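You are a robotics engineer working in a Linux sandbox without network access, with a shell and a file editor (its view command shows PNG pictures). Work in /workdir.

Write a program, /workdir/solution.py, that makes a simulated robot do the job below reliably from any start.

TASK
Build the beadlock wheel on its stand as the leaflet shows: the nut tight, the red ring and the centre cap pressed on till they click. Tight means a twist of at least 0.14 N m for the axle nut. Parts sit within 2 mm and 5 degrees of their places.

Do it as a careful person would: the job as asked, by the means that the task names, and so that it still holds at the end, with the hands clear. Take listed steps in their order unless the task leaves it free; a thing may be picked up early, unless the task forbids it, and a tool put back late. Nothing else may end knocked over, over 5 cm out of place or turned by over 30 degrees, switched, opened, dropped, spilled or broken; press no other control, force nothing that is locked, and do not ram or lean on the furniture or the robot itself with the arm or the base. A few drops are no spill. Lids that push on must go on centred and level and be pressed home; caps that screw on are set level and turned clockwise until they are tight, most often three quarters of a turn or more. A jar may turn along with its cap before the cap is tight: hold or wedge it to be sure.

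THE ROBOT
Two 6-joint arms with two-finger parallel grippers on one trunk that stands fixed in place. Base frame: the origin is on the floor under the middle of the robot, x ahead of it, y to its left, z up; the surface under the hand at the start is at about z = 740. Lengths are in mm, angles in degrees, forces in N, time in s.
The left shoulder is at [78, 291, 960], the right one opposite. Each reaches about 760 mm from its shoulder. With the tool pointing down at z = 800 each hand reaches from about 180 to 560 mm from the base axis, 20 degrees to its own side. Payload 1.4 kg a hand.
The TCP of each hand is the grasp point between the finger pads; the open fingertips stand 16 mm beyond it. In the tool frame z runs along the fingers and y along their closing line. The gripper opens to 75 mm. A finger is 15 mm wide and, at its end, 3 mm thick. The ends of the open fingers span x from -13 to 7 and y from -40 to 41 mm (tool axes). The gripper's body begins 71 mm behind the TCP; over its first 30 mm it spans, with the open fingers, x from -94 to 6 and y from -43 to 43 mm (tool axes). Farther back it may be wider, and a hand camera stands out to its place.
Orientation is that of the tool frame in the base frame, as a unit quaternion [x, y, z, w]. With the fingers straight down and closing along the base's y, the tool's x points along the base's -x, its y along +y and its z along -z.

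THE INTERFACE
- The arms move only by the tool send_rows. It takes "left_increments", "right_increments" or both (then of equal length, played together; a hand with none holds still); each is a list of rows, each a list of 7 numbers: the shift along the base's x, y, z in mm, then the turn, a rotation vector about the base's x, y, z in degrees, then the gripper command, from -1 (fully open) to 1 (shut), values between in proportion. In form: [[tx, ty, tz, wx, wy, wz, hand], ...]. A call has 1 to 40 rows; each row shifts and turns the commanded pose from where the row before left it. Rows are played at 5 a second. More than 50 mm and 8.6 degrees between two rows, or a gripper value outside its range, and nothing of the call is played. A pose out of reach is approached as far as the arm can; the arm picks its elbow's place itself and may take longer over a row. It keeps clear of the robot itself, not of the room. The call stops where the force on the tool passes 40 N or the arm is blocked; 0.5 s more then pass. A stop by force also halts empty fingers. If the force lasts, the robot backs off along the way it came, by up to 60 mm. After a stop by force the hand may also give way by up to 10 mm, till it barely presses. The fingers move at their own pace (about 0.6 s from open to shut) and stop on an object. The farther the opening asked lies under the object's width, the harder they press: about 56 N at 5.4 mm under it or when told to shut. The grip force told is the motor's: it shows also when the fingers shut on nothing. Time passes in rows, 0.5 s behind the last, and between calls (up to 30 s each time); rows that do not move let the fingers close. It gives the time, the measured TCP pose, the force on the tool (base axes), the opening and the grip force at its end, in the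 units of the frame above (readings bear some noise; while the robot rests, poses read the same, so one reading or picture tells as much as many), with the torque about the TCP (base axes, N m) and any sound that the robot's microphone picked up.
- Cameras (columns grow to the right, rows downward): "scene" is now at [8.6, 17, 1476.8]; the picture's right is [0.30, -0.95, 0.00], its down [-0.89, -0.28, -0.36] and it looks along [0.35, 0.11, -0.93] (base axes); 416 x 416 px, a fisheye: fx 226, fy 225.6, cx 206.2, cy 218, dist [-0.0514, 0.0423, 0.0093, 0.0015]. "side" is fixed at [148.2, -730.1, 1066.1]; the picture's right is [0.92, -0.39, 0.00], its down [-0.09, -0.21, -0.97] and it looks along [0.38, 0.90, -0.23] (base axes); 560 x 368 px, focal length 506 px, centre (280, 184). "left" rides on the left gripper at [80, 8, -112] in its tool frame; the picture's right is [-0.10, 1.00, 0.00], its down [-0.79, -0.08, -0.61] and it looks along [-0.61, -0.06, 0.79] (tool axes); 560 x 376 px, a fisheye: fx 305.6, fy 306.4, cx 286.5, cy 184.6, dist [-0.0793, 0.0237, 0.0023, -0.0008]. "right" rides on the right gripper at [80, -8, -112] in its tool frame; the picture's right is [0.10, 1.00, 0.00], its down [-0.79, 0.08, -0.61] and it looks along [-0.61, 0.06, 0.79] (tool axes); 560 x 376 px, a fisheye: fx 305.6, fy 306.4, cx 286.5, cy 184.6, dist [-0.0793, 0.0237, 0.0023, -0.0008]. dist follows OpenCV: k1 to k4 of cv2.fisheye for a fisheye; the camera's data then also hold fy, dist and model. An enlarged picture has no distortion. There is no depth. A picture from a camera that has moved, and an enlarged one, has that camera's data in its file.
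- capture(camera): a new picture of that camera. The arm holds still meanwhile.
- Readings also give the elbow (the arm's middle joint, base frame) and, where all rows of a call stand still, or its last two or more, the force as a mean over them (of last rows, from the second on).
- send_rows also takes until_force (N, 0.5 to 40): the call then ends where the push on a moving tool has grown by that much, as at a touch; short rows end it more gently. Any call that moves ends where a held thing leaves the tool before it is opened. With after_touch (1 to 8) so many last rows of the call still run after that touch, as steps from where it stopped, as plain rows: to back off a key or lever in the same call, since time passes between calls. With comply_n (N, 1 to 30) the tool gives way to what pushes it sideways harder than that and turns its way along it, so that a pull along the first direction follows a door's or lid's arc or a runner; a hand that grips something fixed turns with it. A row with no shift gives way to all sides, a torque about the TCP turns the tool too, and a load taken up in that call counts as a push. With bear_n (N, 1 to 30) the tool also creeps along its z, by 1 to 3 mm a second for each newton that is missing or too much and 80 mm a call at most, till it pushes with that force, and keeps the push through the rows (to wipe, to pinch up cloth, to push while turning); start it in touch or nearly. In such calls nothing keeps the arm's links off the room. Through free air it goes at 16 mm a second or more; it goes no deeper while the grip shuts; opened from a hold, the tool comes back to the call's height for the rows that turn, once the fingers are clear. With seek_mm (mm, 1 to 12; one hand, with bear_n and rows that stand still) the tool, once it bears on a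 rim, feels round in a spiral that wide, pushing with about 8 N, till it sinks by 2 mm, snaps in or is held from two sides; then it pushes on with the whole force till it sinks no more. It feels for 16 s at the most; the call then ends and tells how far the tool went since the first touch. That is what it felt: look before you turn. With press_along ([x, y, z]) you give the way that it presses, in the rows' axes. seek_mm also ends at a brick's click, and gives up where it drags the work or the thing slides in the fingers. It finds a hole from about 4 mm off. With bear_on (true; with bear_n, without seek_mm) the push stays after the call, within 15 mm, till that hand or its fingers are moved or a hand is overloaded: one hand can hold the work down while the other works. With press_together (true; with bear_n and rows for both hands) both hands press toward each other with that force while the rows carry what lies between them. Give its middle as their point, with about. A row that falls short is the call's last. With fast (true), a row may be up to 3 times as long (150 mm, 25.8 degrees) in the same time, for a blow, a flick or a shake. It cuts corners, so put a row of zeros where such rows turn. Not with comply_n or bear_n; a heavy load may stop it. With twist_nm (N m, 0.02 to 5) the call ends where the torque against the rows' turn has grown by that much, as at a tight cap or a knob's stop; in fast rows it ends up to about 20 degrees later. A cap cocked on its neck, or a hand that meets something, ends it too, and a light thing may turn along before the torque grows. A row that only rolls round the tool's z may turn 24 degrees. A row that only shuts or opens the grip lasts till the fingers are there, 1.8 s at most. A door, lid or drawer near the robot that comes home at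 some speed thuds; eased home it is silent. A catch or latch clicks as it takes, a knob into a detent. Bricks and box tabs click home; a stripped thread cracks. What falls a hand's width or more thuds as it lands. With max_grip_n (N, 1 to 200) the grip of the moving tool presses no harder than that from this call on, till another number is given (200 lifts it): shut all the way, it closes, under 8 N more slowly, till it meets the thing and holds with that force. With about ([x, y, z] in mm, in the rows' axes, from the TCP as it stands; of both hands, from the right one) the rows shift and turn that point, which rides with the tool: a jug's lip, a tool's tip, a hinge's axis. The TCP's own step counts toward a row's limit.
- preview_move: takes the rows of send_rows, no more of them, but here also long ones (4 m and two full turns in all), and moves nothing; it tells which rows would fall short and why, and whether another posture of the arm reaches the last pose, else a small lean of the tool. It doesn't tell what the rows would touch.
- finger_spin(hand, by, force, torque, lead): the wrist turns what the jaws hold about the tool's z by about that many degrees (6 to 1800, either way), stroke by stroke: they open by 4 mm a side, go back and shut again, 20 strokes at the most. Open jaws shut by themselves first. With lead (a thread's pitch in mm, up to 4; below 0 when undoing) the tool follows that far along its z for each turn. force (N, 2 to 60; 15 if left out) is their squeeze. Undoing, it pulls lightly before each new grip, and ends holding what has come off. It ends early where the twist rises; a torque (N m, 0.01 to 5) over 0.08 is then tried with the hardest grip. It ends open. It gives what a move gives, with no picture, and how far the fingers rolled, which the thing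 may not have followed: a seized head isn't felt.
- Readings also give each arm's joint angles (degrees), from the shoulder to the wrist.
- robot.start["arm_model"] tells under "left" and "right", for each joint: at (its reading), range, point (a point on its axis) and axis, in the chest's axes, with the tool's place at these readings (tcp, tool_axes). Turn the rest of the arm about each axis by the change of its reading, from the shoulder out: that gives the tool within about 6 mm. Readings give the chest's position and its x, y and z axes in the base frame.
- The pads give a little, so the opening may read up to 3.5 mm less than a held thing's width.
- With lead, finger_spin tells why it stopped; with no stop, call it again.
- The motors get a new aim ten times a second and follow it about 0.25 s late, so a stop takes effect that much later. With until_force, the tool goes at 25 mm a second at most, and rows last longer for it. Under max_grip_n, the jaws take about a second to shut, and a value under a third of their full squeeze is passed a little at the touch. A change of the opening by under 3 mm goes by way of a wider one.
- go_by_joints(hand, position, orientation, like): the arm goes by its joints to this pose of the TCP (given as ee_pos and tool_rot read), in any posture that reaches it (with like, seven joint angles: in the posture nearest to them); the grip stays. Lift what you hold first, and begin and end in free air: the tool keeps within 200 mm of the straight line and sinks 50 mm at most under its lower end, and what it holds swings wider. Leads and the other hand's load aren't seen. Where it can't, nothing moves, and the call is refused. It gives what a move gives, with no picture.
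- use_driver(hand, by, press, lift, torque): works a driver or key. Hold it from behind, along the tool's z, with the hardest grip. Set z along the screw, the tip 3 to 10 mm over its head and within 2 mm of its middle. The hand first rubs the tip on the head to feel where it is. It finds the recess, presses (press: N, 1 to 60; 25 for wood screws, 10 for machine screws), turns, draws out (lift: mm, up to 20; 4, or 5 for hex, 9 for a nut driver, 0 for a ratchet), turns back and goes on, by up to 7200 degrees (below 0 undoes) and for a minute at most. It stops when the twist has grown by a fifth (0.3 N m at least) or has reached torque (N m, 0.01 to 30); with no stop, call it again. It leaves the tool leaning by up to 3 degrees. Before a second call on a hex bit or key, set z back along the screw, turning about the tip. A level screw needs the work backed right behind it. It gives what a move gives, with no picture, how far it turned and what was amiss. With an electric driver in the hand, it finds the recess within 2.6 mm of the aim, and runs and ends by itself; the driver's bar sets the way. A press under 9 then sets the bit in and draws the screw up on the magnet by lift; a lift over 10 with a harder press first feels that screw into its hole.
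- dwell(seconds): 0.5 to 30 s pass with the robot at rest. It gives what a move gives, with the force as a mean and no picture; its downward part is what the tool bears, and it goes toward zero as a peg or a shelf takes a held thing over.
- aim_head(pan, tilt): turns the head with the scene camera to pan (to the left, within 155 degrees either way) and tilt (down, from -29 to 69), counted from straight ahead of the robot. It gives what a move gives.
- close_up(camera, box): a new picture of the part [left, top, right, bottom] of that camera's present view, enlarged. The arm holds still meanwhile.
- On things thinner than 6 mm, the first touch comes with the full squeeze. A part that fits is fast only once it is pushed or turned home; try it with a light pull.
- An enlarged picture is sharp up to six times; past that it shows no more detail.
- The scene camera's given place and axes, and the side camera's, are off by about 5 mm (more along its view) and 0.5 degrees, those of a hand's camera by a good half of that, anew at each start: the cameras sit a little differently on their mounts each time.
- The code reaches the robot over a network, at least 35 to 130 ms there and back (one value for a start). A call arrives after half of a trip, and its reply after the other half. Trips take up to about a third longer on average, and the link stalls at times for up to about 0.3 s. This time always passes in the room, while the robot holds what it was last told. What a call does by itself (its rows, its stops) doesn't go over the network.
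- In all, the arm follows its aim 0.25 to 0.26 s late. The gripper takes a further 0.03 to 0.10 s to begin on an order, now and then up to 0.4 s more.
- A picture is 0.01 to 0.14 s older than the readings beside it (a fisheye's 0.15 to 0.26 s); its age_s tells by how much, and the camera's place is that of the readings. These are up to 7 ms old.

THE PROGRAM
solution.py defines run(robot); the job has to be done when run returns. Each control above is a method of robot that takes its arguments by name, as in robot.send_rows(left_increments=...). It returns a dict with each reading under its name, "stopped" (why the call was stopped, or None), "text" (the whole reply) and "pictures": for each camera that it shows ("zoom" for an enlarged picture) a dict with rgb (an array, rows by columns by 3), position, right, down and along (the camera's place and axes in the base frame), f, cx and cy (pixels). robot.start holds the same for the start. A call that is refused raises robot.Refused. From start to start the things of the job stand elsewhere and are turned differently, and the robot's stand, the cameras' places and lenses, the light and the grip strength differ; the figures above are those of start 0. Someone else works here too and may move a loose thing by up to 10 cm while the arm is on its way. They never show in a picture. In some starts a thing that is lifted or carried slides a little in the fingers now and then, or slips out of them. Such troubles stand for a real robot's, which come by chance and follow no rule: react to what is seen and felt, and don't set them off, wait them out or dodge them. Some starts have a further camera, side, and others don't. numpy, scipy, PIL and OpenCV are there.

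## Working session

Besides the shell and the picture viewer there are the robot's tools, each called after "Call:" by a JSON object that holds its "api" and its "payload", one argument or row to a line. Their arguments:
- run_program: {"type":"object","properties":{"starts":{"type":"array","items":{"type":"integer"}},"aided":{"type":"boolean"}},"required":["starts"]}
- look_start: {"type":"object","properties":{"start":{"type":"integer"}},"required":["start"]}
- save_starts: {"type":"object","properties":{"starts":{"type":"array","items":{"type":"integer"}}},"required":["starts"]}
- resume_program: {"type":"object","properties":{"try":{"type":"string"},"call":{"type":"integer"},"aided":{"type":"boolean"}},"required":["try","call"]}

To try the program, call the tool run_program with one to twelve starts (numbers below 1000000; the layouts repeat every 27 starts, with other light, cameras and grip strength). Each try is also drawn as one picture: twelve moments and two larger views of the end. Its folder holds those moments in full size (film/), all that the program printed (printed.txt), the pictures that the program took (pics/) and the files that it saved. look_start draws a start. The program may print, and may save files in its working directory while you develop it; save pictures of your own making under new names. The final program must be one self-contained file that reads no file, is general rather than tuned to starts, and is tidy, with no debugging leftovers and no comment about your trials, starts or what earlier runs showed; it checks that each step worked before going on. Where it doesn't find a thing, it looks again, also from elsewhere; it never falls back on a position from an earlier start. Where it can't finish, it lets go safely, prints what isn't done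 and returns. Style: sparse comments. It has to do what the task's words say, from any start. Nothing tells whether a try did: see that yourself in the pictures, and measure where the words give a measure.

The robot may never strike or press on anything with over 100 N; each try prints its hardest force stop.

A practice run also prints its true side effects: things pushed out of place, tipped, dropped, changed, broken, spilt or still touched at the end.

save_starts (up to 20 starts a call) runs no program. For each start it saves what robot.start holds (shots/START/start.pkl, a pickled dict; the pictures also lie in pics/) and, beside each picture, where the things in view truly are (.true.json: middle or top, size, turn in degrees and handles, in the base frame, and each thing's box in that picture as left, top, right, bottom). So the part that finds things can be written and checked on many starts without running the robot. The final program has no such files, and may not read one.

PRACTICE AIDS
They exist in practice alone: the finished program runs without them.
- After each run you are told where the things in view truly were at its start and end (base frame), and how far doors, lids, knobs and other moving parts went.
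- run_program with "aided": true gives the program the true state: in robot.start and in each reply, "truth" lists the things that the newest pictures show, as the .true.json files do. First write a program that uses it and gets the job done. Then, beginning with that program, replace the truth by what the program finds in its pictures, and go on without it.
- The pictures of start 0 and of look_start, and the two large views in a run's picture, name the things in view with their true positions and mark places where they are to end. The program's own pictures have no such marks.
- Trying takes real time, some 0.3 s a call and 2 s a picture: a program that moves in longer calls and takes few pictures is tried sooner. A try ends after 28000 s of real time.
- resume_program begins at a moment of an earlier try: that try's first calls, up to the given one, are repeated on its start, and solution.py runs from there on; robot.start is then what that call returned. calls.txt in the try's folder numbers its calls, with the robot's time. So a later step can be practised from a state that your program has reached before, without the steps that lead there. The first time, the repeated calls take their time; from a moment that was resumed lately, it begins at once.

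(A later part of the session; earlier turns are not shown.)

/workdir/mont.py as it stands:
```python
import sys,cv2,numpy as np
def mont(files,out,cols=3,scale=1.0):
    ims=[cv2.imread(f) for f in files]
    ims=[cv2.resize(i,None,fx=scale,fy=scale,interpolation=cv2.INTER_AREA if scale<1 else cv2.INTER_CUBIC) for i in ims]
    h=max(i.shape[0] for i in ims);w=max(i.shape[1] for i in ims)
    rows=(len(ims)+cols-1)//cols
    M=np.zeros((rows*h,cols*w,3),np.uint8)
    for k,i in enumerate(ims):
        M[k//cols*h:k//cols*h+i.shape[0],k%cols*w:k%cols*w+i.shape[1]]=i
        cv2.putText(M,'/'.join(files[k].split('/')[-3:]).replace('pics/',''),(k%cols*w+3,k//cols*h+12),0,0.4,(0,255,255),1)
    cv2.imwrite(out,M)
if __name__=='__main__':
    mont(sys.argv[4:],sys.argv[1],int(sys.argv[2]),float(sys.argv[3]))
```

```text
truly, at the end (base frame, mm): hexagon hub middle [445.0, -71.0, 784.0], turned 49.0 degrees; back rim half middle [445.0, -71.0, 765.0], turned -75.0 degrees; brass weight ring middle [445.0, -71.0, 782.0], turned 50.0 degrees; crawler tyre middle [445.0, -71.0, 781.0], turned 141.0 degrees; front rim half middle [445.0, -71.0, 796.0], turned 166.0 degrees; axle nut middle [445.0, -71.0, 810.0], turned -109.0 degrees; beadlock ring middle [445.0, -71.0, 808.0], turned 18.0 degrees; centre cap middle [445.0, -71.0, 819.0], turned -52.0 degrees; printed bumper middle [166.0, -286.0, 749.0], turned -51.0 degrees; door lever middle [502.0, 448.0, 1021.0], turned to -0.0 degrees (shut 0.0, open 40.0); brown mailer left back ear middle [77.0, -462.0, 741.0], turned to 0.0 degrees (shut 90.0, open 0.0); door middle [298.0, 652.0, 999.0], turned to 0.0 degrees (shut 0.0, open 100.0); brown mailer left lid wing middle [127.0, -526.0, 741.0], turned to 0.0 degrees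 (shut 90.0, open 0.0); brown mailer back wall middle [2.0, -539.0, 741.0], turned to -0.0 degrees (shut 90.0, open 0.0); brown mailer middle [-55.0, -482.0, 741.0], turned -135.0 degrees; brown mailer lid middle [58.0, -595.0, 741.0], turned to -0.0 degrees (shut 90.0, open 0.0)
truly, parts that move: door lever turns from 0 (shut) to 40 (open) degrees: -0 at the start, -0 to -0 on the way, -0 at the end; door turns from 0 (shut) to 100 (open) degrees: 0 at the start, 0 to 0 on the way, 0 at the end; brown mailer left lid wing turns from 90 (shut) to 0 (open) degrees: 0 at the start, 0 to 0 on the way, 0 at the end; brown mailer back wall turns from 90 (shut) to 0 (open) degrees: -0 at the start, -0 to -0 on the way, -0 at the end; brown mailer lid turns from 90 (shut) to 0 (open) degrees: -0 at the start, -0 to -0 on the way, -0 at the end; brown mailer front wall turns from 90 (shut) to 0 (open) degrees: 0 at the start, 0 to 0 on the way, 0 at the end; brown mailer left back ear turns from 90 (shut) to 0 (open) degrees: 0 at the start, 0 to 0 on the way, 0 at the end
The wheel is built.

start 242: the program ran to its end; ended at 693 s after 471 calls; force stops 0; side effects: none; picture: runs/053_start242/film.png
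truly, at the start (base frame, mm): hexagon hub middle [520.0, -104.0, 758.0], turned 35.0 degrees; back rim half middle [616.0, -12.0, 748.0], turned -105.0 degrees; brass weight ring middle [399.0, 141.0, 753.0], turned 67.0 degrees; crawler tyre middle [579.0, 164.0, 762.0], turned 146.0 degrees; front rim half middle [408.0, -119.0, 753.0], turned -115.0 degrees; axle nut middle [359.0, 67.0, 748.0], turned -94.0 degrees; beadlock ring middle [339.0, -38.0, 743.0], turned 87.0 degrees; centre cap middle [255.0, -149.0, 745.0], turned 113.0 degrees; wheel stand middle [481.0, 35.0, 776.0], turned -135.0 degrees; printed bumper middle [202.0, -180.0, 749.0], turned -51.0 degrees; brown mailer left inner wall middle [108.0, -248.0, 741.0], turned to -0.0 degrees (shut 90.0, open 0.0); brown mailer left lid wing middle [163.0, -420.0, 741.0], turned to 0.0 degrees (shut 90.0, open 0.0); wheel leaflet middle [702.0, -186.0, 873.0], turned -125.0 degrees
truly, at the end (base frame, mm): hexagon hub middle [481.0, 35.0, 784.0], turned 132.0 degrees; back rim half middle [481.0, 35.0, 765.0], turned 68.0 degrees; brass weight ring middle [481.0, 35.0, 782.0], turned 149.0 degrees; crawler tyre middle [481.0, 35.0, 781.0], turned -151.0 degrees; front rim half middle [481.0, 35.0, 796.0], turned 12.0 degrees; axle nut middle [481.0, 35.0, 810.0], turned -150.0 degrees; beadlock ring middle [481.0, 35.0, 808.0], turned 105.0 degrees; centre cap middle [481.0, 35.0, 819.0], turned 161.0 degrees; brown mailer left lid wing middle [163.0, -420.0, 741.0], turned to 0.0 degrees (shut 90.0, open 0.0); brown mailer left inner wall middle [108.0, -248.0, 741.0], turned to -0.0 degrees (shut 90.0, open 0.0); printed bumper middle [202.0, -180.0, 749.0], turned -51.0 degrees; brown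 mailer lid middle [93.0, -489.0, 741.0], turned to -0.0 degrees (shut 90.0, open 0.0); brown mailer back wall middle [37.0, -433.0, 741.0], turned to -0.0 degrees (shut 90.0, open 0.0); brown mailer tuck flap middle [146.0, -542.0, 741.0], turned to -0.0 degrees (shut 90.0, open 0.0); brown mailer middle [-20.0, -376.0, 741.0], turned -135.0 degrees; brown mailer front wall middle [-77.0, -319.0, 741.0], turned to 0.0 degrees (shut 90.0, open 0.0)
truly, parts that move: brown mailer left inner wall turns from 90 (shut) to 0 (open) degrees: -0 at the start, -0 to -0 on the way, -0 at the end; brown mailer left lid wing turns from 90 (shut) to 0 (open) degrees: 0 at the start, 0 to 0 on the way, 0 at the end; door lever turns from 0 (shut) to 40 (open) degrees: -0 at the start, -0 to -0 on the way, -0 at the end; door turns from 0 (shut) to 100 (open) degrees: 0 at the start, 0 to 0 on the way, 0 at the end; brown mailer lid turns from 90 (shut) to 0 (open) degrees: -0 at the start, -0 to -0 on the way, -0 at the end; brown mailer tuck flap turns from 90 (shut) to 0 (open) degrees: -0 at the start, -0 to -0 on the way, -0 at the end; brown mailer front wall turns from 90 (shut) to 0 (open) degrees: 0 at the start, 0 to 0 on the way, 0 at the end; brown mailer left back ear turns from 90 (shut) to 0 (open) degrees: 0 at the start, 0 to 0 on the way, 0 at the end
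The wheel is built.

start 243: the program ran to its end; ended at 699 s after 482 calls; force stops 0; side effects: none; picture: runs/053_start243/film.png
truly, at the start (base frame, mm): hexagon hub middle [577.0, 215.0, 758.0], turned 100.0 degrees; back rim half middle [510.0, 150.0, 748.0], turned -101.0 degrees; brass weight ring middle [410.0, 81.0, 753.0], turned 33.0 degrees; crawler tyre middle [723.0, 42.0, 762.0], turned -104.0 degrees; front rim half middle [501.0, -196.0, 753.0], turned -152.0 degrees; axle nut middle [395.0, -25.0, 748.0], turned 106.0 degrees; beadlock ring middle [260.0, -74.0, 743.0], turned -88.0 degrees; centre cap middle [365.0, -95.0, 745.0], turned 129.0 degrees; printed bumper middle [237.0, -216.0, 749.0], turned -51.0 degrees; wheel stand middle [516.0, 0.0, 776.0], turned -135.0 degrees; brown mailer left inner wall middle [144.0, -283.0, 741.0], turned to -0.0 degrees (shut 90.0, open 0.0); brown mailer left wall top middle [122.0, -306.0, 741.0], turned to -0.0 degrees (shut 90.0, open 0.0); brown mailer left outer wall middle [99.0, -328.0, 741.0], turned to -0.0 degrees (shut 90.0, open 0.0); brown mailer left back ear middle [147.0, -392.0, 741.0], turned to 0.0 degrees (shut 90.0, open 0.0); wheel leaflet middle [684.0, -274.0, 873.0], turned -134.0 degrees; brown mailer left lid wing middle [198.0, -455.0, 741.0], turned to 0.0 degrees (shut 90.0, open 0.0)
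truly, at the end (base frame, mm): hexagon hub middle [516.0, 0.0, 784.0], turned -39.0 degrees; back rim half middle [516.0, 0.0, 765.0], turned 136.0 degrees; brass weight ring middle [516.0, 0.0, 782.0], turned -97.0 degrees; crawler tyre middle [516.0, 0.0, 781.0], turned 82.0 degrees; front rim half middle [516.0, 0.0, 796.0], turned -160.0 degrees; axle nut middle [516.0, 0.0, 810.0], turned 17.0 degrees; beadlock ring middle [516.0, 0.0, 808.0], turned -30.0 degrees; centre cap middle [516.0, 0.0, 819.0], turned 148.0 degrees; brown mailer left inner wall middle [144.0, -283.0, 741.0], turned to -0.0 degrees (shut 90.0, open 0.0); brown mailer left back ear middle [147.0, -392.0, 741.0], turned to 0.0 degrees (shut 90.0, open 0.0); printed bumper middle [237.0, -216.0, 749.0], turned -51.0 degrees; brown mailer left lid wing middle [198.0, -455.0, 741.0], turned to 0.0 degrees (shut 90.0, open 0.0); brown mailer back wall middle [73.0, -469.0, 741.0], turned to -0.0 degrees (shut 90.0, open 0.0); brown mailer middle [16.0, -412.0, 741.0], turned -135.0 degrees; brown mailer lid middle [128.0, -524.0, 741.0], turned to -0.0 degrees (shut 90.0, open 0.0); brown mailer front wall middle [-41.0, -355.0, 741.0], turned to 0.0 degrees (shut 90.0, open 0.0)
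truly, parts that move: brown mailer left inner wall turns from 90 (shut) to 0 (open) degrees: -0 at the start, -0 to -0 on the way, -0 at the end; brown mailer left wall top turns from 90 (shut) to 0 (open) degrees: -0 at the start, -0 to -0 on the way, -0 at the end; brown mailer left outer wall turns from 90 (shut) to 0 (open) degrees: -0 at the start, -0 to -0 on the way, -0 at the end; brown mailer left back ear turns from 90 (shut) to 0 (open) degrees: 0 at the start, 0 to 0 on the way, 0 at the end; brown mailer left lid wing turns from 90 (shut) to 0 (open) degrees: 0 at the start, 0 to 0 on the way, 0 at the end; door lever turns from 0 (shut) to 40 (open) degrees: -0 at the start, -0 to -0 on the way, -0 at the end; brown mailer back wall turns from 90 (shut) to 0 (open) degrees: -0 at the start, -0 to -0 on the way, -0 at the end; brown mailer lid turns from 90 (shut) to 0 (open) degrees: -0 at the start, -0 to -0 on the way, -0 at the end
The wheel is built.

start 244: the program ran to its end; ended at 615 s after 415 calls; force stops 0; side effects: none; picture: runs/053_start244/film.png
truly, at the start (base frame, mm): hexagon hub middle [377.0, 61.0, 758.0], turned 158.0 degrees; back rim half middle [472.0, 163.0, 748.0], turned 15.0 degrees; brass weight ring middle [236.0, 9.0, 753.0], turned -152.0 degrees; crawler tyre middle [591.0, 41.0, 762.0], turned 92.0 degrees; front rim half middle [301.0, -135.0, 753.0], turned 154.0 degrees; axle nut middle [494.0, -115.0, 748.0], turned -76.0 degrees; beadlock ring middle [356.0, -229.0, 743.0], turned -13.0 degrees; centre cap middle [255.0, -78.0, 745.0], turned 25.0 degrees; wheel stand middle [410.0, -35.0, 776.0], turned -135.0 degrees; wheel leaflet middle [566.0, -316.0, 873.0], turned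 -128.0 degrees; printed bumper middle [131.0, -251.0, 749.0], turned -51.0 degrees; brown mailer left lid wing middle [92.0, -490.0, 741.0], turned to 0.0 degrees (shut 90.0, open 0.0)
truly, at the end (base frame, mm): hexagon hub middle [410.0, -35.0, 784.0], turned -48.0 degrees; back rim half middle [410.0, -35.0, 765.0], turned -172.0 degrees; brass weight ring middle [410.0, -35.0, 782.0], turned -49.0 degrees; crawler tyre middle [410.0, -35.0, 781.0], turned -151.0 degrees; front rim half middle [410.0, -35.0, 796.0], turned -49.0 degrees; axle nut middle [410.0, -35.0, 810.0], turned -123.0 degrees; beadlock ring middle [410.0, -35.0, 808.0], turned 11.0 degrees; centre cap middle [410.0, -35.0, 819.0], turned -17.0 degrees; printed bumper middle [131.0, -251.0, 749.0], turned -51.0 degrees; door lever middle [467.0, 483.0, 1021.0], turned to -0.0 degrees (shut 0.0, open 40.0); brown mailer left lid wing middle [92.0, -490.0, 741.0], turned to 0.0 degrees (shut 90.0, open 0.0); door middle [263.0, 687.0, 999.0], turned to 0.0 degrees (shut 0.0, open 100.0); wheel leaflet middle [566.0, -316.0, 873.0], turned -128.0 degrees; brown mailer lid middle [22.0, -560.0, 741.0], turned to -0.0 degrees (shut 90.0, open 0.0); brown mailer back wall middle [-33.0, -504.0, 741.0], turned to -0.0 degrees (shut 90.0, open 0.0); brown mailer tuck flap middle [75.0, -613.0, 741.0], turned to -0.0 degrees (shut 90.0, open 0.0)
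truly, parts that move: brown mailer left lid wing turns from 90 (shut) to 0 (open) degrees: 0 at the start, 0 to 0 on the way, 0 at the end; door lever turns from 0 (shut) to 40 (open) degrees: -0 at the start, -0 to -0 on the way, -0 at the end; door turns from 0 (shut) to 100 (open) degrees: 0 at the start, 0 to 0 on the way, 0 at the end; brown mailer lid turns from 90 (shut) to 0 (open) degrees: -0 at the start, -0 to -0 on the way, -0 at the end; brown mailer back wall turns from 90 (shut) to 0 (open) degrees: -0 at the start, -0 to -0 on the way, -0 at the end; brown mailer tuck flap turns from 90 (shut) to 0 (open) degrees: -0 at the start, -0 to -0 on the way, -0 at the end
The wheel is built.

start 245: the program ran to its end; ended at 672 s after 487 calls; force stops 0; side effects: none; picture: runs/053_start245/film.png
truly, at the start (base frame, mm): hexagon hub middle [350.0, 168.0, 758.0], turned -35.0 degrees; back rim half middle [320.0, 329.0, 748.0], turned 13.0 degrees; brass weight ring middle [381.0, -103.0, 753.0], turned 50.0 degrees; crawler tyre middle [472.0, 311.0, 762.0], turned -101.0 degrees; front rim half middle [467.0, 32.0, 753.0], turned -161.0 degrees; axle nut middle [365.0, 72.0, 748.0], turned -16.0 degrees; beadlock ring middle [583.0, 102.0, 743.0], turned -93.0 degrees; centre cap middle [312.0, 68.0, 745.0], turned -90.0 degrees; printed bumper middle [420.0, -185.0, 749.0], turned -6.0 degrees; wheel stand middle [465.0, 165.0, 776.0], turned -90.0 degrees; brown mailer left inner wall middle [402.0, -299.0, 741.0], turned to -0.0 degrees (shut 90.0, open 0.0); brown mailer left wall top middle [402.0, -330.0, 741.0], turned to -0.0 degrees (shut 90.0, open 0.0); brown mailer left front ear middle [323.0, -373.0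, 741.0], turned to -0.0 degrees (shut 90.0, open 0.0); brown mailer left outer wall middle [402.0, -363.0, 741.0], turned to -0.0 degrees (shut 90.0, open 0.0); door lever middle [139.0, 572.0, 1021.0], turned to -0.0 degrees (shut 0.0, open 40.0); brown mailer left back ear middle [481.0, -373.0, 741.0], turned to 0.0 degrees (shut 90.0, open 0.0)
truly, at the end (base frame, mm): hexagon hub middle [465.0, 165.0, 784.0], turned -14.0 degrees; back rim half middle [465.0, 165.0, 765.0], turned -18.0 degrees; brass weight ring middle [465.0, 165.0, 782.0], turned 79.0 degrees; crawler tyre middle [465.0, 164.0, 781.0], turned -131.0 degrees; front rim half middle [465.0, 164.0, 796.0], turned -135.0 degrees; axle nut middle [465.0, 165.0, 810.0], turned -59.0 degrees; beadlock ring middle [465.0, 164.0, 808.0], turned -147.0 degrees; centre cap middle [465.0, 165.0, 819.0], turned -66.0 degrees; door lever middle [139.0, 572.0, 1021.0], turned to -0.0 degrees (shut 0.0, open 40.0); brown mailer left front ear middle [323.0, -373.0, 741.0], turned to -0.0 degrees (shut 90.0, open 0.0); brown mailer left wall top middle [402.0, -330.0, 741.0], turned to -0.0 degrees (shut 90.0, open 0.0); brown mailer left inner wall middle [402.0, -299.0, 741.0], turned to -0.0 degrees (shut 90.0, open 0.0); brown mailer front wall middle [322.0, -480.0, 741.0], turned to 0.0 degrees (shut 90.0, open 0.0); brown mailer left outer wall middle [402.0, -363.0, 741.0], turned to -0.0 degrees (shut 90.0, open 0.0); printed bumper middle [420.0, -185.0, 749.0], turned -6.0 degrees; brown mailer middle [402.0, -480.0, 741.0], turned -90.0 degrees
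truly, parts that move: brown mailer left inner wall turns from 90 (shut) to 0 (open) degrees: -0 at the start, -0 to -0 on the way, -0 at the end; brown mailer left wall top turns from 90 (shut) to 0 (open) degrees: -0 at the start, -0 to -0 on the way, -0 at the end; brown mailer left front ear turns from 90 (shut) to 0 (open) degrees: -0 at the start, -0 to -0 on the way, -0 at the end; brown mailer left outer wall turns from 90 (shut) to 0 (open) degrees: -0 at the start, -0 to -0 on the way, -0 at the end; door lever turns from 0 (shut) to 40 (open) degrees: -0 at the start, -0 to -0 on the way, -0 at the end; brown mailer left back ear turns from 90 (shut) to 0 (open) degrees: 0 at the start, 0 to 0 on the way, 0 at the end; door turns from 0 (shut) to 100 (open) degrees: 0 at the start, 0 to 0 on the way, 0 at the end; brown mailer front wall turns from 90 (shut) to 0 (open) degrees: 0 at the start, 0 to 0 on the way, 0 at the end
The wheel is built.

start 246: the program ran to its end; ended at 626 s after 427 calls; force stops 0; side effects: none; picture: runs/053_start246/film.png
truly, at the start (base frame, mm): hexagon hub middle [313.0, -21.0, 758.0], turned 0.0 degrees; back rim half middle [535.0, -67.0, 748.0], turned -177.0 degrees; brass weight ring middle [462.0, -73.0, 753.0], turned -90.0 degrees; crawler tyre middle [511.0, 242.0, 762.0], turned -9.0 degrees; front rim half middle [359.0, 215.0, 753.0], turned -47.0 degrees; axle nut middle [322.0, -71.0, 748.0], turned -4.0 degrees; beadlock ring middle [358.0, -165.0, 743.0], turned -108.0 degrees; centre cap middle [356.0, 72.0, 745.0], turned 86.0 degrees; wheel stand middle [465.0, 65.0, 776.0], turned -90.0 degrees; printed bumper middle [420.0, -285.0, 749.0], turned -6.0 degrees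; brown mailer left inner wall middle [402.0, -399.0, 741.0], turned to -0.0 degrees (shut 90.0, open 0.0); brown mailer left wall top middle [402.0, -430.0, 741.0], turned to -0.0 degrees (shut 90.0, open 0.0); brown mailer left front ear middle [323.0, -473.0, 741.0], turned to -0.0 degrees (shut 90.0, open 0.0); door lever middle [139.0, 472.0, 1021.0], turned to -0.0 degrees (shut 0.0, open 40.0); brown mailer left outer wall middle [402.0, -463.0, 741.0], turned to -0.0 degrees (shut 90.0, open 0.0); brown mailer left back ear middle [481.0, -473.0, 741.0], turned to 0.0 degrees (shut 90.0, open 0.0)
truly, at the end (base frame, mm): hexagon hub middle [465.0, 65.0, 784.0], turned 39.0 degrees; back rim half middle [465.0, 65.0, 765.0], turned -146.0 degrees; brass weight ring middle [465.0, 65.0, 782.0], turned -76.0 degrees; crawler tyre middle [465.0, 65.0, 781.0], turned -9.0 degrees; front rim half middle [465.0, 65.0, 796.0], turned -83.0 degrees; axle nut middle [465.0, 65.0, 810.0], turned -45.0 degrees; beadlock ring middle [465.0, 65.0, 808.0], turned -80.0 degrees; centre cap middle [465.0, 65.0, 819.0], turned 92.0 degrees; door lever middle [139.0, 472.0, 1021.0], turned to -0.0 degrees (shut 0.0, open 40.0); brown mailer left front ear middle [323.0, -473.0, 741.0], turned to -0.0 degrees (shut 90.0, open 0.0); brown mailer left inner wall middle [402.0, -399.0, 741.0], turned to -0.0 degrees (shut 90.0, open 0.0); printed bumper middle [420.0, -285.0, 749.0], turned -6.0 degrees; brown mailer left wall top middle [402.0, -430.0, 741.0], turned to -0.0 degrees (shut 90.0, open 0.0); brown mailer left outer wall middle [402.0, -463.0, 741.0], turned to -0.0 degrees (shut 90.0, open 0.0); brown mailer front wall middle [322.0, -580.0, 741.0], turned to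 0.0 degrees (shut 90.0, open 0.0); door middle [-150.0, 472.0, 999.0], turned to 0.0 degrees (shut 0.0, open 100.0)
truly, parts that move: brown mailer left inner wall turns from 90 (shut) to 0 (open) degrees: -0 at the start, -0 to -0 on the way, -0 at the end; brown mailer left wall top turns from 90 (shut) to 0 (open) degrees: -0 at the start, -0 to -0 on the way, -0 at the end; brown mailer left front ear turns from 90 (shut) to 0 (open) degrees: -0 at the start, -0 to -0 on the way, -0 at the end; door lever turns from 0 (shut) to 40 (open) degrees: -0 at the start, -0 to -0 on the way, -0 at the end; brown mailer left outer wall turns from 90 (shut) to 0 (open) degrees: -0 at the start, -0 to -0 on the way, -0 at the end; brown mailer left back ear turns from 90 (shut) to 0 (open) degrees: 0 at the start, 0 to 0 on the way, 0 at the end; door turns from 0 (shut) to 100 (open) degrees: 0 at the start, 0 to 0 on the way, 0 at the end; brown mailer front wall turns from 90 (shut) to 0 (open) degrees: 0 at the start, 0 to 0 on the way, 0 at the end
The wheel is built.

start 247: the program ran to its end; ended at 688 s after 486 calls; force stops 0; side effects: none; picture: runs/053_start247/film.png
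truly, at the start (base frame, mm): hexagon hub middle [409.0, 69.0, 758.0], turned 83.0 degrees; back rim half middle [526.0, 205.0, 748.0], turned -118.0 degrees; brass weight ring middle [474.0, 121.0, 753.0], turned 23.0 degrees; crawler tyre middle [679.0, -3.0, 762.0], turned -142.0 degrees; front rim half middle [384.0, -154.0, 753.0], turned 124.0 degrees; axle nut middle [250.0, -172.0, 748.0], turned 52.0 degrees; beadlock ring middle [520.0, -164.0, 743.0], turned 139.0 degrees; centre cap middle [291.0, -13.0, 745.0], turned 57.0 degrees; printed bumper middle [202.0, -251.0, 749.0], turned -51.0 degrees; wheel stand middle [481.0, -35.0, 776.0], turned -135.0 degrees; wheel leaflet middle [650.0, -277.0, 873.0], turned -136.0 degrees; brown mailer left inner wall middle [108.0, -319.0, 741.0], turned to -0.0 degrees (shut 90.0, open 0.0); brown mailer left lid wing middle [163.0, -490.0, 741.0], turned to 0.0 degrees (shut 90.0, open 0.0); door lever middle [538.0, 483.0, 1021.0], turned to -0.0 degrees (shut 0.0, open 40.0)
truly, at the end (base frame, mm): hexagon hub middle [481.0, -36.0, 784.0], turned 113.0 degrees; back rim half middle [481.0, -36.0, 765.0], turned -71.0 degrees; brass weight ring middle [481.0, -36.0, 782.0], turned 78.0 degrees; crawler tyre middle [481.0, -36.0, 781.0], turned -116.0 degrees; front rim half middle [481.0, -35.0, 796.0], turned -128.0 degrees; axle nut middle [481.0, -35.0, 810.0], turned 69.0 degrees; beadlock ring middle [481.0, -35.0, 808.0], turned 155.0 degrees; centre cap middle [481.0, -35.0, 819.0], turned 23.0 degrees; printed bumper middle [202.0, -251.0, 749.0], turned -51.0 degrees; brown mailer left inner wall middle [108.0, -319.0, 741.0], turned to -0.0 degrees (shut 90.0, open 0.0); brown mailer left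 lid wing middle [163.0, -490.0, 741.0], turned to 0.0 degrees (shut 90.0, open 0.0); brown mailer back wall middle [37.0, -504.0, 741.0], turned to -0.0 degrees (shut 90.0, open 0.0); door lever middle [538.0, 483.0, 1021.0], turned to -0.0 degrees (shut 0.0, open 40.0); brown mailer lid middle [93.0, -560.0, 741.0], turned to -0.0 degrees (shut 90.0, open 0.0); brown mailer middle [-20.0, -447.0, 741.0], turned -135.0 degrees; door middle [334.0, 687.0, 999.0], turned to 0.0 degrees (shut 0.0, open 100.0)
truly, parts that move: brown mailer left inner wall turns from 90 (shut) to 0 (open) degrees: -0 at the start, -0 to -0 on the way, -0 at the end; brown mailer left lid wing turns from 90 (shut) to 0 (open) degrees: 0 at the start, 0 to 0 on the way, 0 at the end; door lever turns from 0 (shut) to 40 (open) degrees: -0 at the start, -0 to -0 on the way, -0 at the end; door turns from 0 (shut) to 100 (open) degrees: 0 at the start, 0 to 0 on the way, 0 at the end; brown mailer back wall turns from 90 (shut) to 0 (open) degrees: -0 at the start, -0 to -0 on the way, -0 at the end; brown mailer lid turns from 90 (shut) to 0 (open) degrees: -0 at the start, -0 to -0 on the way, -0 at the end; brown mailer front wall turns from 90 (shut) to 0 (open) degrees: 0 at the start, 0 to 0 on the way, 0 at the end; brown mailer tuck flap turns from 90 (shut) to 0 (open) degrees: -0 at the start, -0 to -0 on the way, -0 at the end
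The wheel is built.

start 248: the program ran to its end; ended at 977 s after 992 calls; force stops 0; side effects: none; picture: runs/053_start248/film.png
truly, at the start (base frame, mm): hexagon hub middle [503.0, 232.0, 758.0], turned -3.0 degrees; back rim half middle [594.0, 261.0, 748.0], turned 93.0 degrees; brass weight ring middle [417.0, 64.0, 753.0], turned 85.0 degrees; crawler tyre middle [683.0, 131.0, 762.0], turned -61.0 degrees; front rim half middle [500.0, -88.0, 753.0], turned -143.0 degrees; axle nut middle [426.0, -51.0, 748.0], turned -120.0 degrees; beadlock ring middle [338.0, -73.0, 743.0], turned 176.0 degrees; centre cap middle [663.0, -3.0, 745.0], turned -168.0 degrees; printed bumper middle [272.0, -180.0, 749.0], turned -51.0 degrees; brown mailer left inner wall middle [179.0, -248.0, 741.0], turned to -0.0 degrees (shut 90.0, open 0.0); brown mailer left wall top middle [157.0, -270.0, 741.0], turned to -0.0 degrees (shut 90.0, open 0.0); brown mailer left outer wall middle [134.0, -293.0, 741.0], turned to -0.0 degrees (shut 90.0, open 0.0); brown mailer left back ear middle [183.0, -356.0, 741.0], turned to 0.0 degrees (shut 90.0, open 0.0); brown mailer left lid wing middle [233.0, -420.0, 741.0], turned to 0.0 degrees (shut 90.0, open 0.0); wheel stand middle [552.0, 35.0, 776.0], turned -135.0 degrees; brown mailer middle [51.0, -376.0, 741.0], turned -135.0 degrees
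truly, at the end (base frame, mm): hexagon hub middle [551.0, 36.0, 784.0], turned -29.0 degrees; back rim half middle [551.0, 36.0, 765.0], turned 91.0 degrees; brass weight ring middle [417.0, 64.0, 753.0], turned 85.0 degrees; crawler tyre middle [603.0, -25.0, 770.0], turned -133.0 degrees; front rim half middle [500.0, -88.0, 753.0], turned -143.0 degrees; axle nut middle [426.0, -51.0, 748.0], turned -120.0 degrees; beadlock ring middle [338.0, -73.0, 743.0], turned 176.0 degrees; centre cap middle [665.0, -3.0, 745.0], turned -173.0 degrees; brown mailer left back ear middle [183.0, -356.0, 741.0], turned to 0.0 degrees (shut 90.0, open 0.0); brown mailer left wall top middle [157.0, -270.0, 741.0], turned to -0.0 degrees (shut 90.0, open 0.0); brown mailer left inner wall middle [179.0, -248.0, 741.0], turned to -0.0 degrees (shut 90.0, open 0.0); brown mailer left outer wall middle [134.0, -293.0, 741.0], turned to -0.0 degrees (shut 90.0, open 0.0); brown mailer left lid wing middle [233.0, -420.0, 741.0], turned to 0.0 degrees (shut 90.0, open 0.0); printed bumper middle [272.0, -180.0, 749.0], turned -51.0 degrees; brown mailer back wall middle [108.0, -433.0, 741.0], turned to -0.0 degrees (shut 90.0, open 0.0); brown mailer middle [51.0, -376.0, 741.0], turned -135.0 degrees
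truly, parts that move: brown mailer left inner wall turns from 90 (shut) to 0 (open) degrees: -0 at the start, -0 to -0 on the way, -0 at the end; brown mailer left wall top turns from 90 (shut) to 0 (open) degrees: -0 at the start, -0 to -0 on the way, -0 at the end; brown mailer left outer wall turns from 90 (shut) to 0 (open) degrees: -0 at the start, -0 to -0 on the way, -0 at the end; brown mailer left back ear turns from 90 (shut) to 0 (open) degrees: 0 at the start, 0 to 0 on the way, 0 at the end; brown mailer left lid wing turns from 90 (shut) to 0 (open) degrees: 0 at the start, 0 to 0 on the way, 0 at the end; brown mailer back wall turns from 90 (shut) to 0 (open) degrees: -0 at the start, -0 to -0 on the way, -0 at the end; brown mailer lid turns from 90 (shut) to 0 (open) degrees: -0 at the start, -0 to -0 on the way, -0 at the end; door lever turns from 0 (shut) to 40 (open) degrees: -0 at the start, -0 to -0 on the way, -0 at the end
Not done: tyre, brass ring, front rim half, nut, red ring, cap (the tyre would not go home).

start 249: the program ran to its end; ended at 654 s after 451 calls; force stops 0; side effects: none; picture: runs/053_start249/film.png
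truly, at the start (base frame, mm): hexagon hub middle [507.0, -86.0, 758.0], turned 163.0 degrees; back rim half middle [511.0, 285.0, 748.0], turned 75.0 degrees; brass weight ring middle [478.0, 193.0, 753.0], turned 129.0 degrees; crawler tyre middle [667.0, 88.0, 762.0], turned 149.0 degrees; front rim half middle [408.0, -115.0, 753.0], turned 96.0 degrees; axle nut middle [375.0, -40.0, 748.0], turned 144.0 degrees; beadlock ring middle [307.0, 3.0, 743.0], turned 29.0 degrees; centre cap middle [558.0, -44.0, 745.0], turned 24.0 degrees; printed bumper middle [202.0, -180.0, 749.0], turned -51.0 degrees; wheel stand middle [481.0, 35.0, 776.0], turned -135.0 degrees; brown mailer left inner wall middle [108.0, -248.0, 741.0], turned to -0.0 degrees (shut 90.0, open 0.0); door lever middle [538.0, 554.0, 1021.0], turned to -0.0 degrees (shut 0.0, open 40.0); wheel leaflet middle [655.0, -219.0, 873.0], turned -139.0 degrees; brown mailer left lid wing middle [163.0, -420.0, 741.0], turned to 0.0 degrees (shut 90.0, open 0.0)
truly, at the end (base frame, mm): hexagon hub middle [481.0, 35.0, 784.0], turned -104.0 degrees; back rim half middle [481.0, 35.0, 765.0], turned 132.0 degrees; brass weight ring middle [480.0, 35.0, 782.0], turned -156.0 degrees; crawler tyre middle [481.0, 35.0, 781.0], turned -167.0 degrees; front rim half middle [480.0, 35.0, 796.0], turned -165.0 degrees; axle nut middle [481.0, 35.0, 810.0], turned 101.0 degrees; beadlock ring middle [480.0, 35.0, 808.0], turned 62.0 degrees; centre cap middle [481.0, 35.0, 819.0], turned 20.0 degrees; brown mailer left lid wing middle [163.0, -420.0, 741.0], turned to 0.0 degrees (shut 90.0, open 0.0); printed bumper middle [202.0, -180.0, 749.0], turned -51.0 degrees; brown mailer lid middle [93.0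, -489.0, 741.0], turned to -0.0 degrees (shut 90.0, open 0.0); brown mailer back wall middle [37.0, -433.0, 741.0], turned to -0.0 degrees (shut 90.0, open 0.0); brown mailer tuck flap middle [146.0, -542.0, 741.0], turned to -0.0 degrees (shut 90.0, open 0.0); brown mailer middle [-20.0, -376.0, 741.0], turned -135.0 degrees; brown mailer front wall middle [-77.0, -319.0, 741.0], turned to 0.0 degrees (shut 90.0, open 0.0); mailer leaflet middle [275.0, -671.0, 873.0], turned -135.0 degrees
truly, parts that move: brown mailer left inner wall turns from 90 (shut) to 0 (open) degrees: -0 at the start, -0 to -0 on the way, -0 at the end; door lever turns from 0 (shut) to 40 (open) degrees: -0 at the start, -0 to -0 on the way, -0 at the end; brown mailer left lid wing turns from 90 (shut) to 0 (open) degrees: 0 at the start, 0 to 0 on the way, 0 at the end; brown mailer lid turns from 90 (shut) to 0 (open) degrees: -0 at the start, -0 to -0 on the way, -0 at the end; brown mailer tuck flap turns from 90 (shut) to 0 (open) degrees: -0 at the start, -0 to -0 on the way, -0 at the end; brown mailer front wall turns from 90 (shut) to 0 (open) degrees: 0 at the start, 0 to 0 on the way, 0 at the end; brown mailer left back ear turns from 90 (shut) to 0 (open) degrees: 0 at the start, 0 to 0 on the way, 0 at the end; brown mailer left wall top turns from 90 (shut) to 0 (open) degrees: -0 at the start, -0 to -0 on the way, -0 at the end
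The wheel is built.
```

View /workdir/runs/053_start248/film.png

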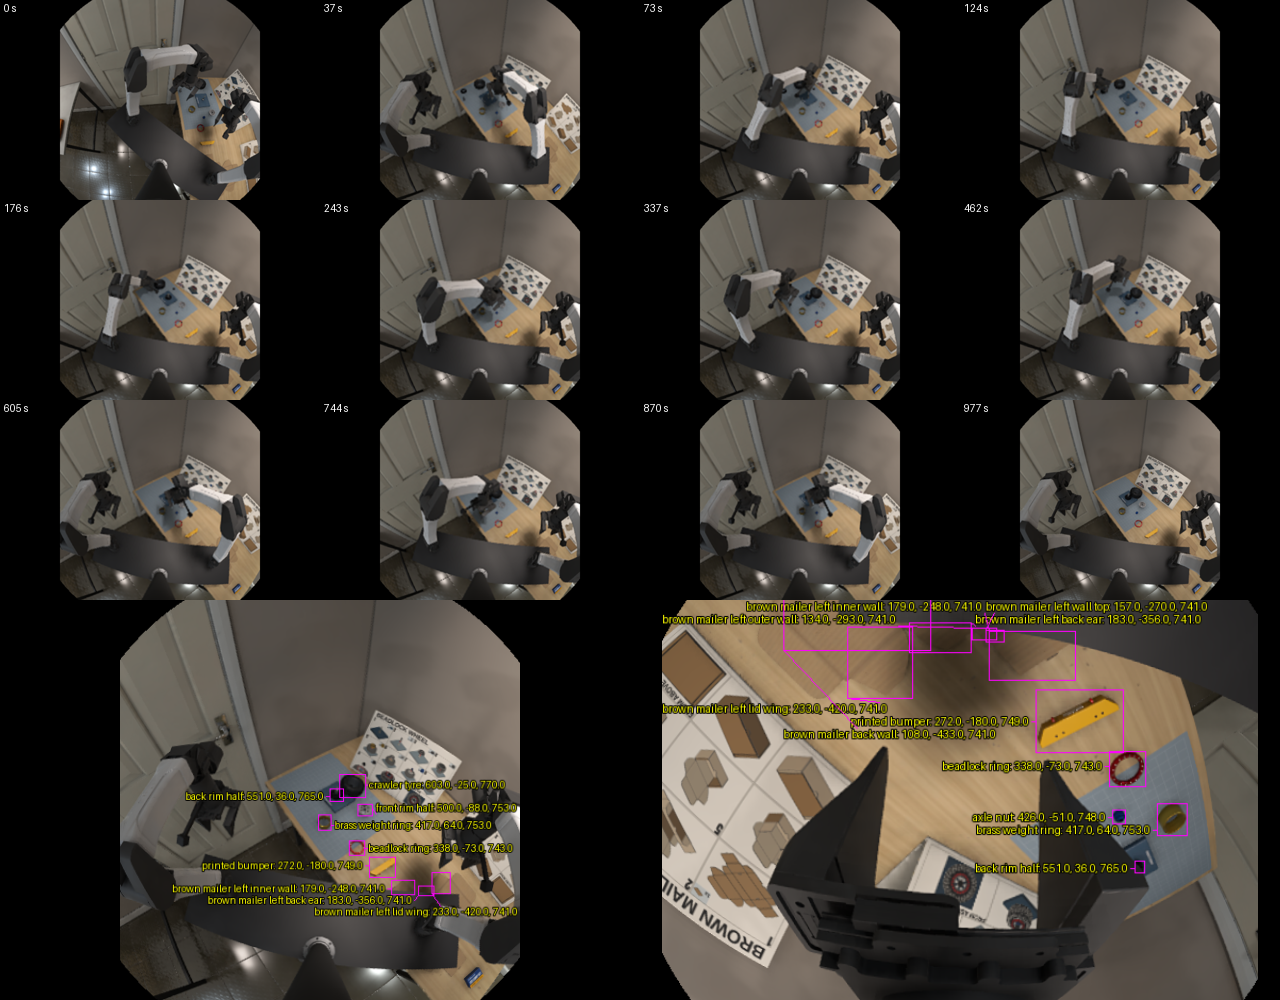

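```bash
cd /workdir; sed -n '150,156p' runs/053_start248/calls.txt | cut -c1-200; grep -n -i "left the tool\|thud\|stopp" runs/053_start*/calls.txt | cut -c1-200 | head -30; ls runs/053_start248/pics/*_zoom.png | wc -l
```

```text
150 196.6 s close_up
151 196.9 s close_up
152 197.3 s close_up
153 197.6 s close_up
154 197.9 s close_up
155 198.2 s close_up
156 198.5 s close_up
597
```

```bash
cd /workdir/runs/053_start248/pics; sed -n '122,150p' ../calls.txt | tr '\n' ';' | cut -c1-900; python3 ../../../mont.py /workdir/v/a.png 5 0.62 $(ls *_zoom.png | awk -F_ '$1>=128 && $1<=156' | head -15)
```

```text
122 163.9 s close_up;123 165.8 s send_rows;124 168.5 s send_rows;125 168.6 s close_up;126 169.1 s close_up;127 171.4 s send_rows;128 171.6 s close_up;129 172.1 s close_up;130 176.0 s send_rows;131 177.1 s send_rows;132 178.7 s send_rows;133 178.8 s close_up;134 179.2 s close_up;135 180.9 s send_rows;136 181.1 s close_up;137 182.9 s send_rows;138 184.4 s send_rows;139 185.3 s go_by_joints;140 186.7 s send_rows;141 187.8 s send_rows;142 191.3 s send_rows;143 192.5 s send_rows;144 192.7 s close_up;145 193.1 s close_up;146 193.7 s close_up;147 194.8 s send_rows;148 196.1 s send_rows;149 196.2 s close_up;150 196.6 s close_up;
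```

View /workdir/v/a.png

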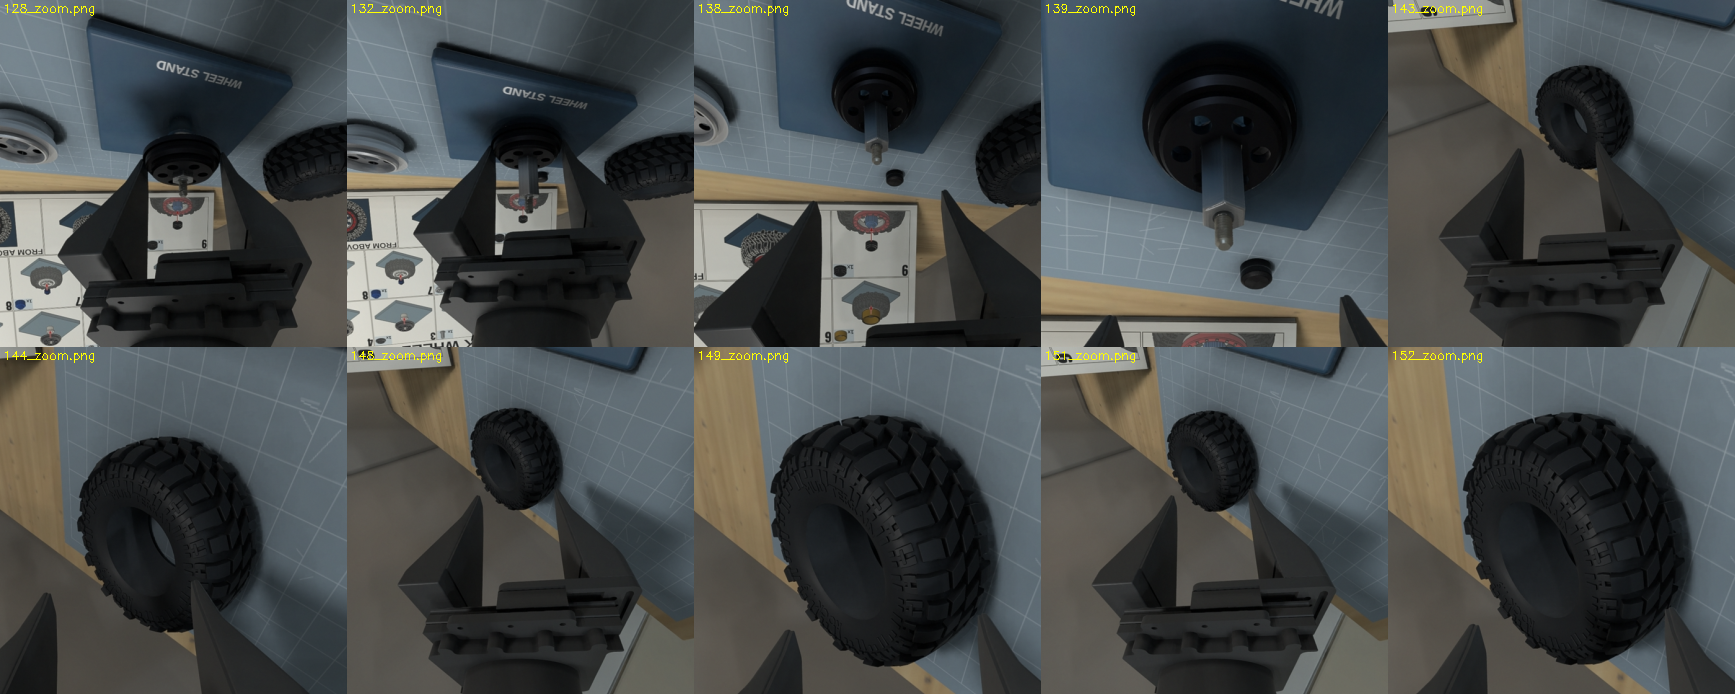

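```bash
cd /workdir && cmp solution.py bk53/solution.py && echo same && wc solution.py && ls && ls runs | tail -15 && for d in runs/053_start*; do echo $d $(grep -c go_by_joints $d/calls.txt) $(wc -l < $d/calls.txt); done
```

```text
same
  2075  12903 101037 solution.py
D.pkl
H.pkl
__pycache__
arm.py
arm_044.txt
arm_old.txt
base.py
bench.py
bench_042.txt
bench_044.txt
bench_045.txt
bench_046.txt
bk47
bk51
bk53
build.sh
d_t1.py
d_t2.py
d_t3.py
d_topple.py
dev.py
dev0.py
devdata.py
e1.py
e10.py
e11.py
e12.py
e13.py
e14.py
e15.py
e16.py
e17.py
e18.py
e19.py
e2.py
e3.py
e4.py
e5.py
e6.py
e7.py
e8.py
e9.py
ed.py
ehelp.py
final.sh
grid.py
job.py
job_029.txt
job_035.txt
job_042.txt
job_044.txt
job_045.txt
job_046.txt
job_old.txt
lay.py
lay2.py
lg.sh
mock.py
model.py
mont.py
o0.txt
o1.txt
parts.py
pics
plan.py
resume.py
runs
shots
sight.py
solution.py
start0
t1.py
t10.py
t11.py
t12.py
t13.py
t14.py
t15.py
t16.py
t17.py
t18.py
t19.py
t2.py
t20.py
t21.py
t22.out
t22.py
t23.py
t24.py
t25.py
t26.py
t27.py
t28.py
t3.py
t30.py
t31.py
t32.py
t33.py
t34.py
t35.py
t36.py
t37.py
t38.py
t39.py
t4.py
t40.py
t41.py
t42.py
t43.py
t44.py
t45.py
t46.py
t47.py
t48.py
t49.py
t5.py
t50.py
t6.py
t7.py
t8.py
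t9.py
t_col.py
t_hc.py
t_right.py
t_stand.py
t_stand2.py
t_sv.py
t_sv2.py
t_tum0.py
t_tum1.py
t_tum2.py
t_tum3.py
t_tum4.py
t_tum5.py
t_tum6.py
t_tum7.py
t_tum8.py
t_v.py
tum.pkl
util.py
v
052_start237
052_start238
052_start239
053_start229
053_start235
053_start240
053_start241
053_start242
053_start243
053_start244
053_start245
053_start246
053_start247
053_start248
053_start249
runs/053_start229 0 450
runs/053_start235 1 490
runs/053_start240 0 473
runs/053_start241 0 457
runs/053_start242 0 471
runs/053_start243 0 482
runs/053_start244 0 415
runs/053_start245 0 487
runs/053_start246 0 427
runs/053_start247 0 486
runs/053_start248 1 992
runs/053_start249 0 451
```

```bash
cd /workdir && ls runs/053_start248 runs/053_start248/film; ls runs/053_start248/pics | sed -n 1,200p | tr '\n' ' '; sed -n 125,160p runs/053_start248/calls.txt | cut -c1-200; cat runs/053_start248/printed.txt
```

```text
runs/053_start248:
calls.txt
film
film.png
pics
printed.txt
solution.py

runs/053_start248/film:
00_0s.png
01_37s.png
02_73s.png
03_124s.png
04_176s.png
05_243s.png
06_337s.png
07_462s.png
08_605s.png
09_744s.png
10_870s.png
11_977s.png
000_left.json 000_left.png 000_right.json 000_right.png 000_scene.json 000_scene.png 000_side.json 000_side.png 002_scene.json 002_scene.png 003_zoom.json 003_zoom.png 004_zoom.json 004_zoom.png 005_zoom.json 005_zoom.png 006_zoom.json 006_zoom.png 007_zoom.json 007_zoom.png 008_zoom.json 008_zoom.png 009_zoom.json 009_zoom.png 010_zoom.json 010_zoom.png 015_scene.json 015_scene.png 016_zoom.json 016_zoom.png 017_zoom.json 017_zoom.png 018_zoom.json 018_zoom.png 019_zoom.json 019_zoom.png 020_zoom.json 020_zoom.png 021_zoom.json 021_zoom.png 022_zoom.json 022_zoom.png 023_zoom.json 023_zoom.png 027_zoom.json 027_zoom.png 028_zoom.json 028_zoom.png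 029_zoom.json 029_zoom.png 035_zoom.json 035_zoom.png 036_zoom.json 036_zoom.png 037_zoom.json 037_zoom.png 038_zoom.json 038_zoom.png 039_zoom.json 039_zoom.png 040_zoom.json 040_zoom.png 041_zoom.json 041_zoom.png 047_zoom.json 047_zoom.png 048_zoom.json 048_zoom.png 051_zoom.json 051_zoom.png 052_zoom.json 052_zoom.png 058_zoom.json 058_zoom.png 059_zoom.json 059_zoom.png 061_zoom.json 061_zoom.png 066_zoom.json 066_zoom.png 068_zoom.json 068_zoom.png 071_zoom.json 071_zoom.png 073_zoom.json 073_zoom.png 075_zoom.json 075_zoom.png 080_zoom.json 080_zoom.png 084_zoom.json 084_zoom.png 088_zoom.json 088_zoom.png 090_zoom.json 090_zoom.png 097_zoom.json 097_zoom.png 098_zoom.json 098_zoom.png 1000_zoom.json 1000_zoom.png 1001_zoom.json 1001_zoom.png 1002_zoom.json 1002_zoom.png 1003_zoom.json 1003_zoom.png 1006_zoom.json 1006_zoom.png 1007_zoom.json 1007_zoom.png 1008_zoom.json 1008_zoom.png 1011_zoom.json 1011_zoom.png 1012_zoom.json 1012_zoom.png 1013_zoom.json 1013_zoom.png 1016_zoom.json 1016_zoom.png 1017_zoom.json 1017_zoom.png 1018_zoom.json 1018_zoom.png 1021_zoom.json 1021_zoom.png 1022_zoom.json 1022_zoom.png 1023_zoom.json 1023_zoom.png 1026_zoom.json 1026_zoom.png 1027_zoom.json 1027_zoom.png 1030_zoom.json 1030_zoom.png 1031_zoom.json 1031_zoom.png 1035_zoom.json 1035_zoom.png 1036_zoom.json 1036_zoom.png 1039_zoom.json 1039_zoom.png 103_zoom.json 103_zoom.png 1040_zoom.json 1040_zoom.png 1041_zoom.json 1041_zoom.png 1042_zoom.json 1042_zoom.png 1043_zoom.json 1043_zoom.png 1044_zoom.json 1044_zoom.png 1045_zoom.json 1045_zoom.png 1046_zoom.json 1046_zoom.png 104_zoom.json 104_zoom.png 107_zoom.json 107_zoom.png 108_zoom.json 108_zoom.png 113_zoom.json 113_zoom.png 114_zoom.json 114_zoom.png 116_zoom.json 116_zoom.png 121_zoom.json 121_zoom.png 124_zoom.json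 124_zoom.png 126_zoom.json 126_zoom.png 128_zoom.json 128_zoom.png 132_zoom.json 132_zoom.png 138_zoom.json 138_zoom.png 139_zoom.json 139_zoom.png 143_zoom.json 143_zoom.png 144_zoom.json 144_zoom.png 148_zoom.json 148_zoom.png 149_zoom.json 149_zoom.png 151_zoom.json 151_zoom.png 152_zoom.json 152_zoom.png 125 168.6 s close_up
126 169.1 s close_up
127 171.4 s send_rows
128 171.6 s close_up
129 172.1 s close_up
130 176.0 s send_rows
131 177.1 s send_rows
132 178.7 s send_rows
133 178.8 s close_up
134 179.2 s close_up
135 180.9 s send_rows
136 181.1 s close_up
137 182.9 s send_rows
138 184.4 s send_rows
139 185.3 s go_by_joints
140 186.7 s send_rows
141 187.8 s send_rows
142 191.3 s send_rows
143 192.5 s send_rows
144 192.7 s close_up
145 193.1 s close_up
146 193.7 s close_up
147 194.8 s send_rows
148 196.1 s send_rows
149 196.2 s close_up
150 196.6 s close_up
151 196.9 s close_up
152 197.3 s close_up
153 197.6 s close_up
154 197.9 s close_up
155 198.2 s close_up
156 198.5 s close_up
157 198.7 s close_up
158 200.1 s send_rows
159 201.3 s send_rows
160 201.5 s close_up
Not done: tyre, brass ring, front rim half, nut, red ring, cap (the tyre would not go home).
```

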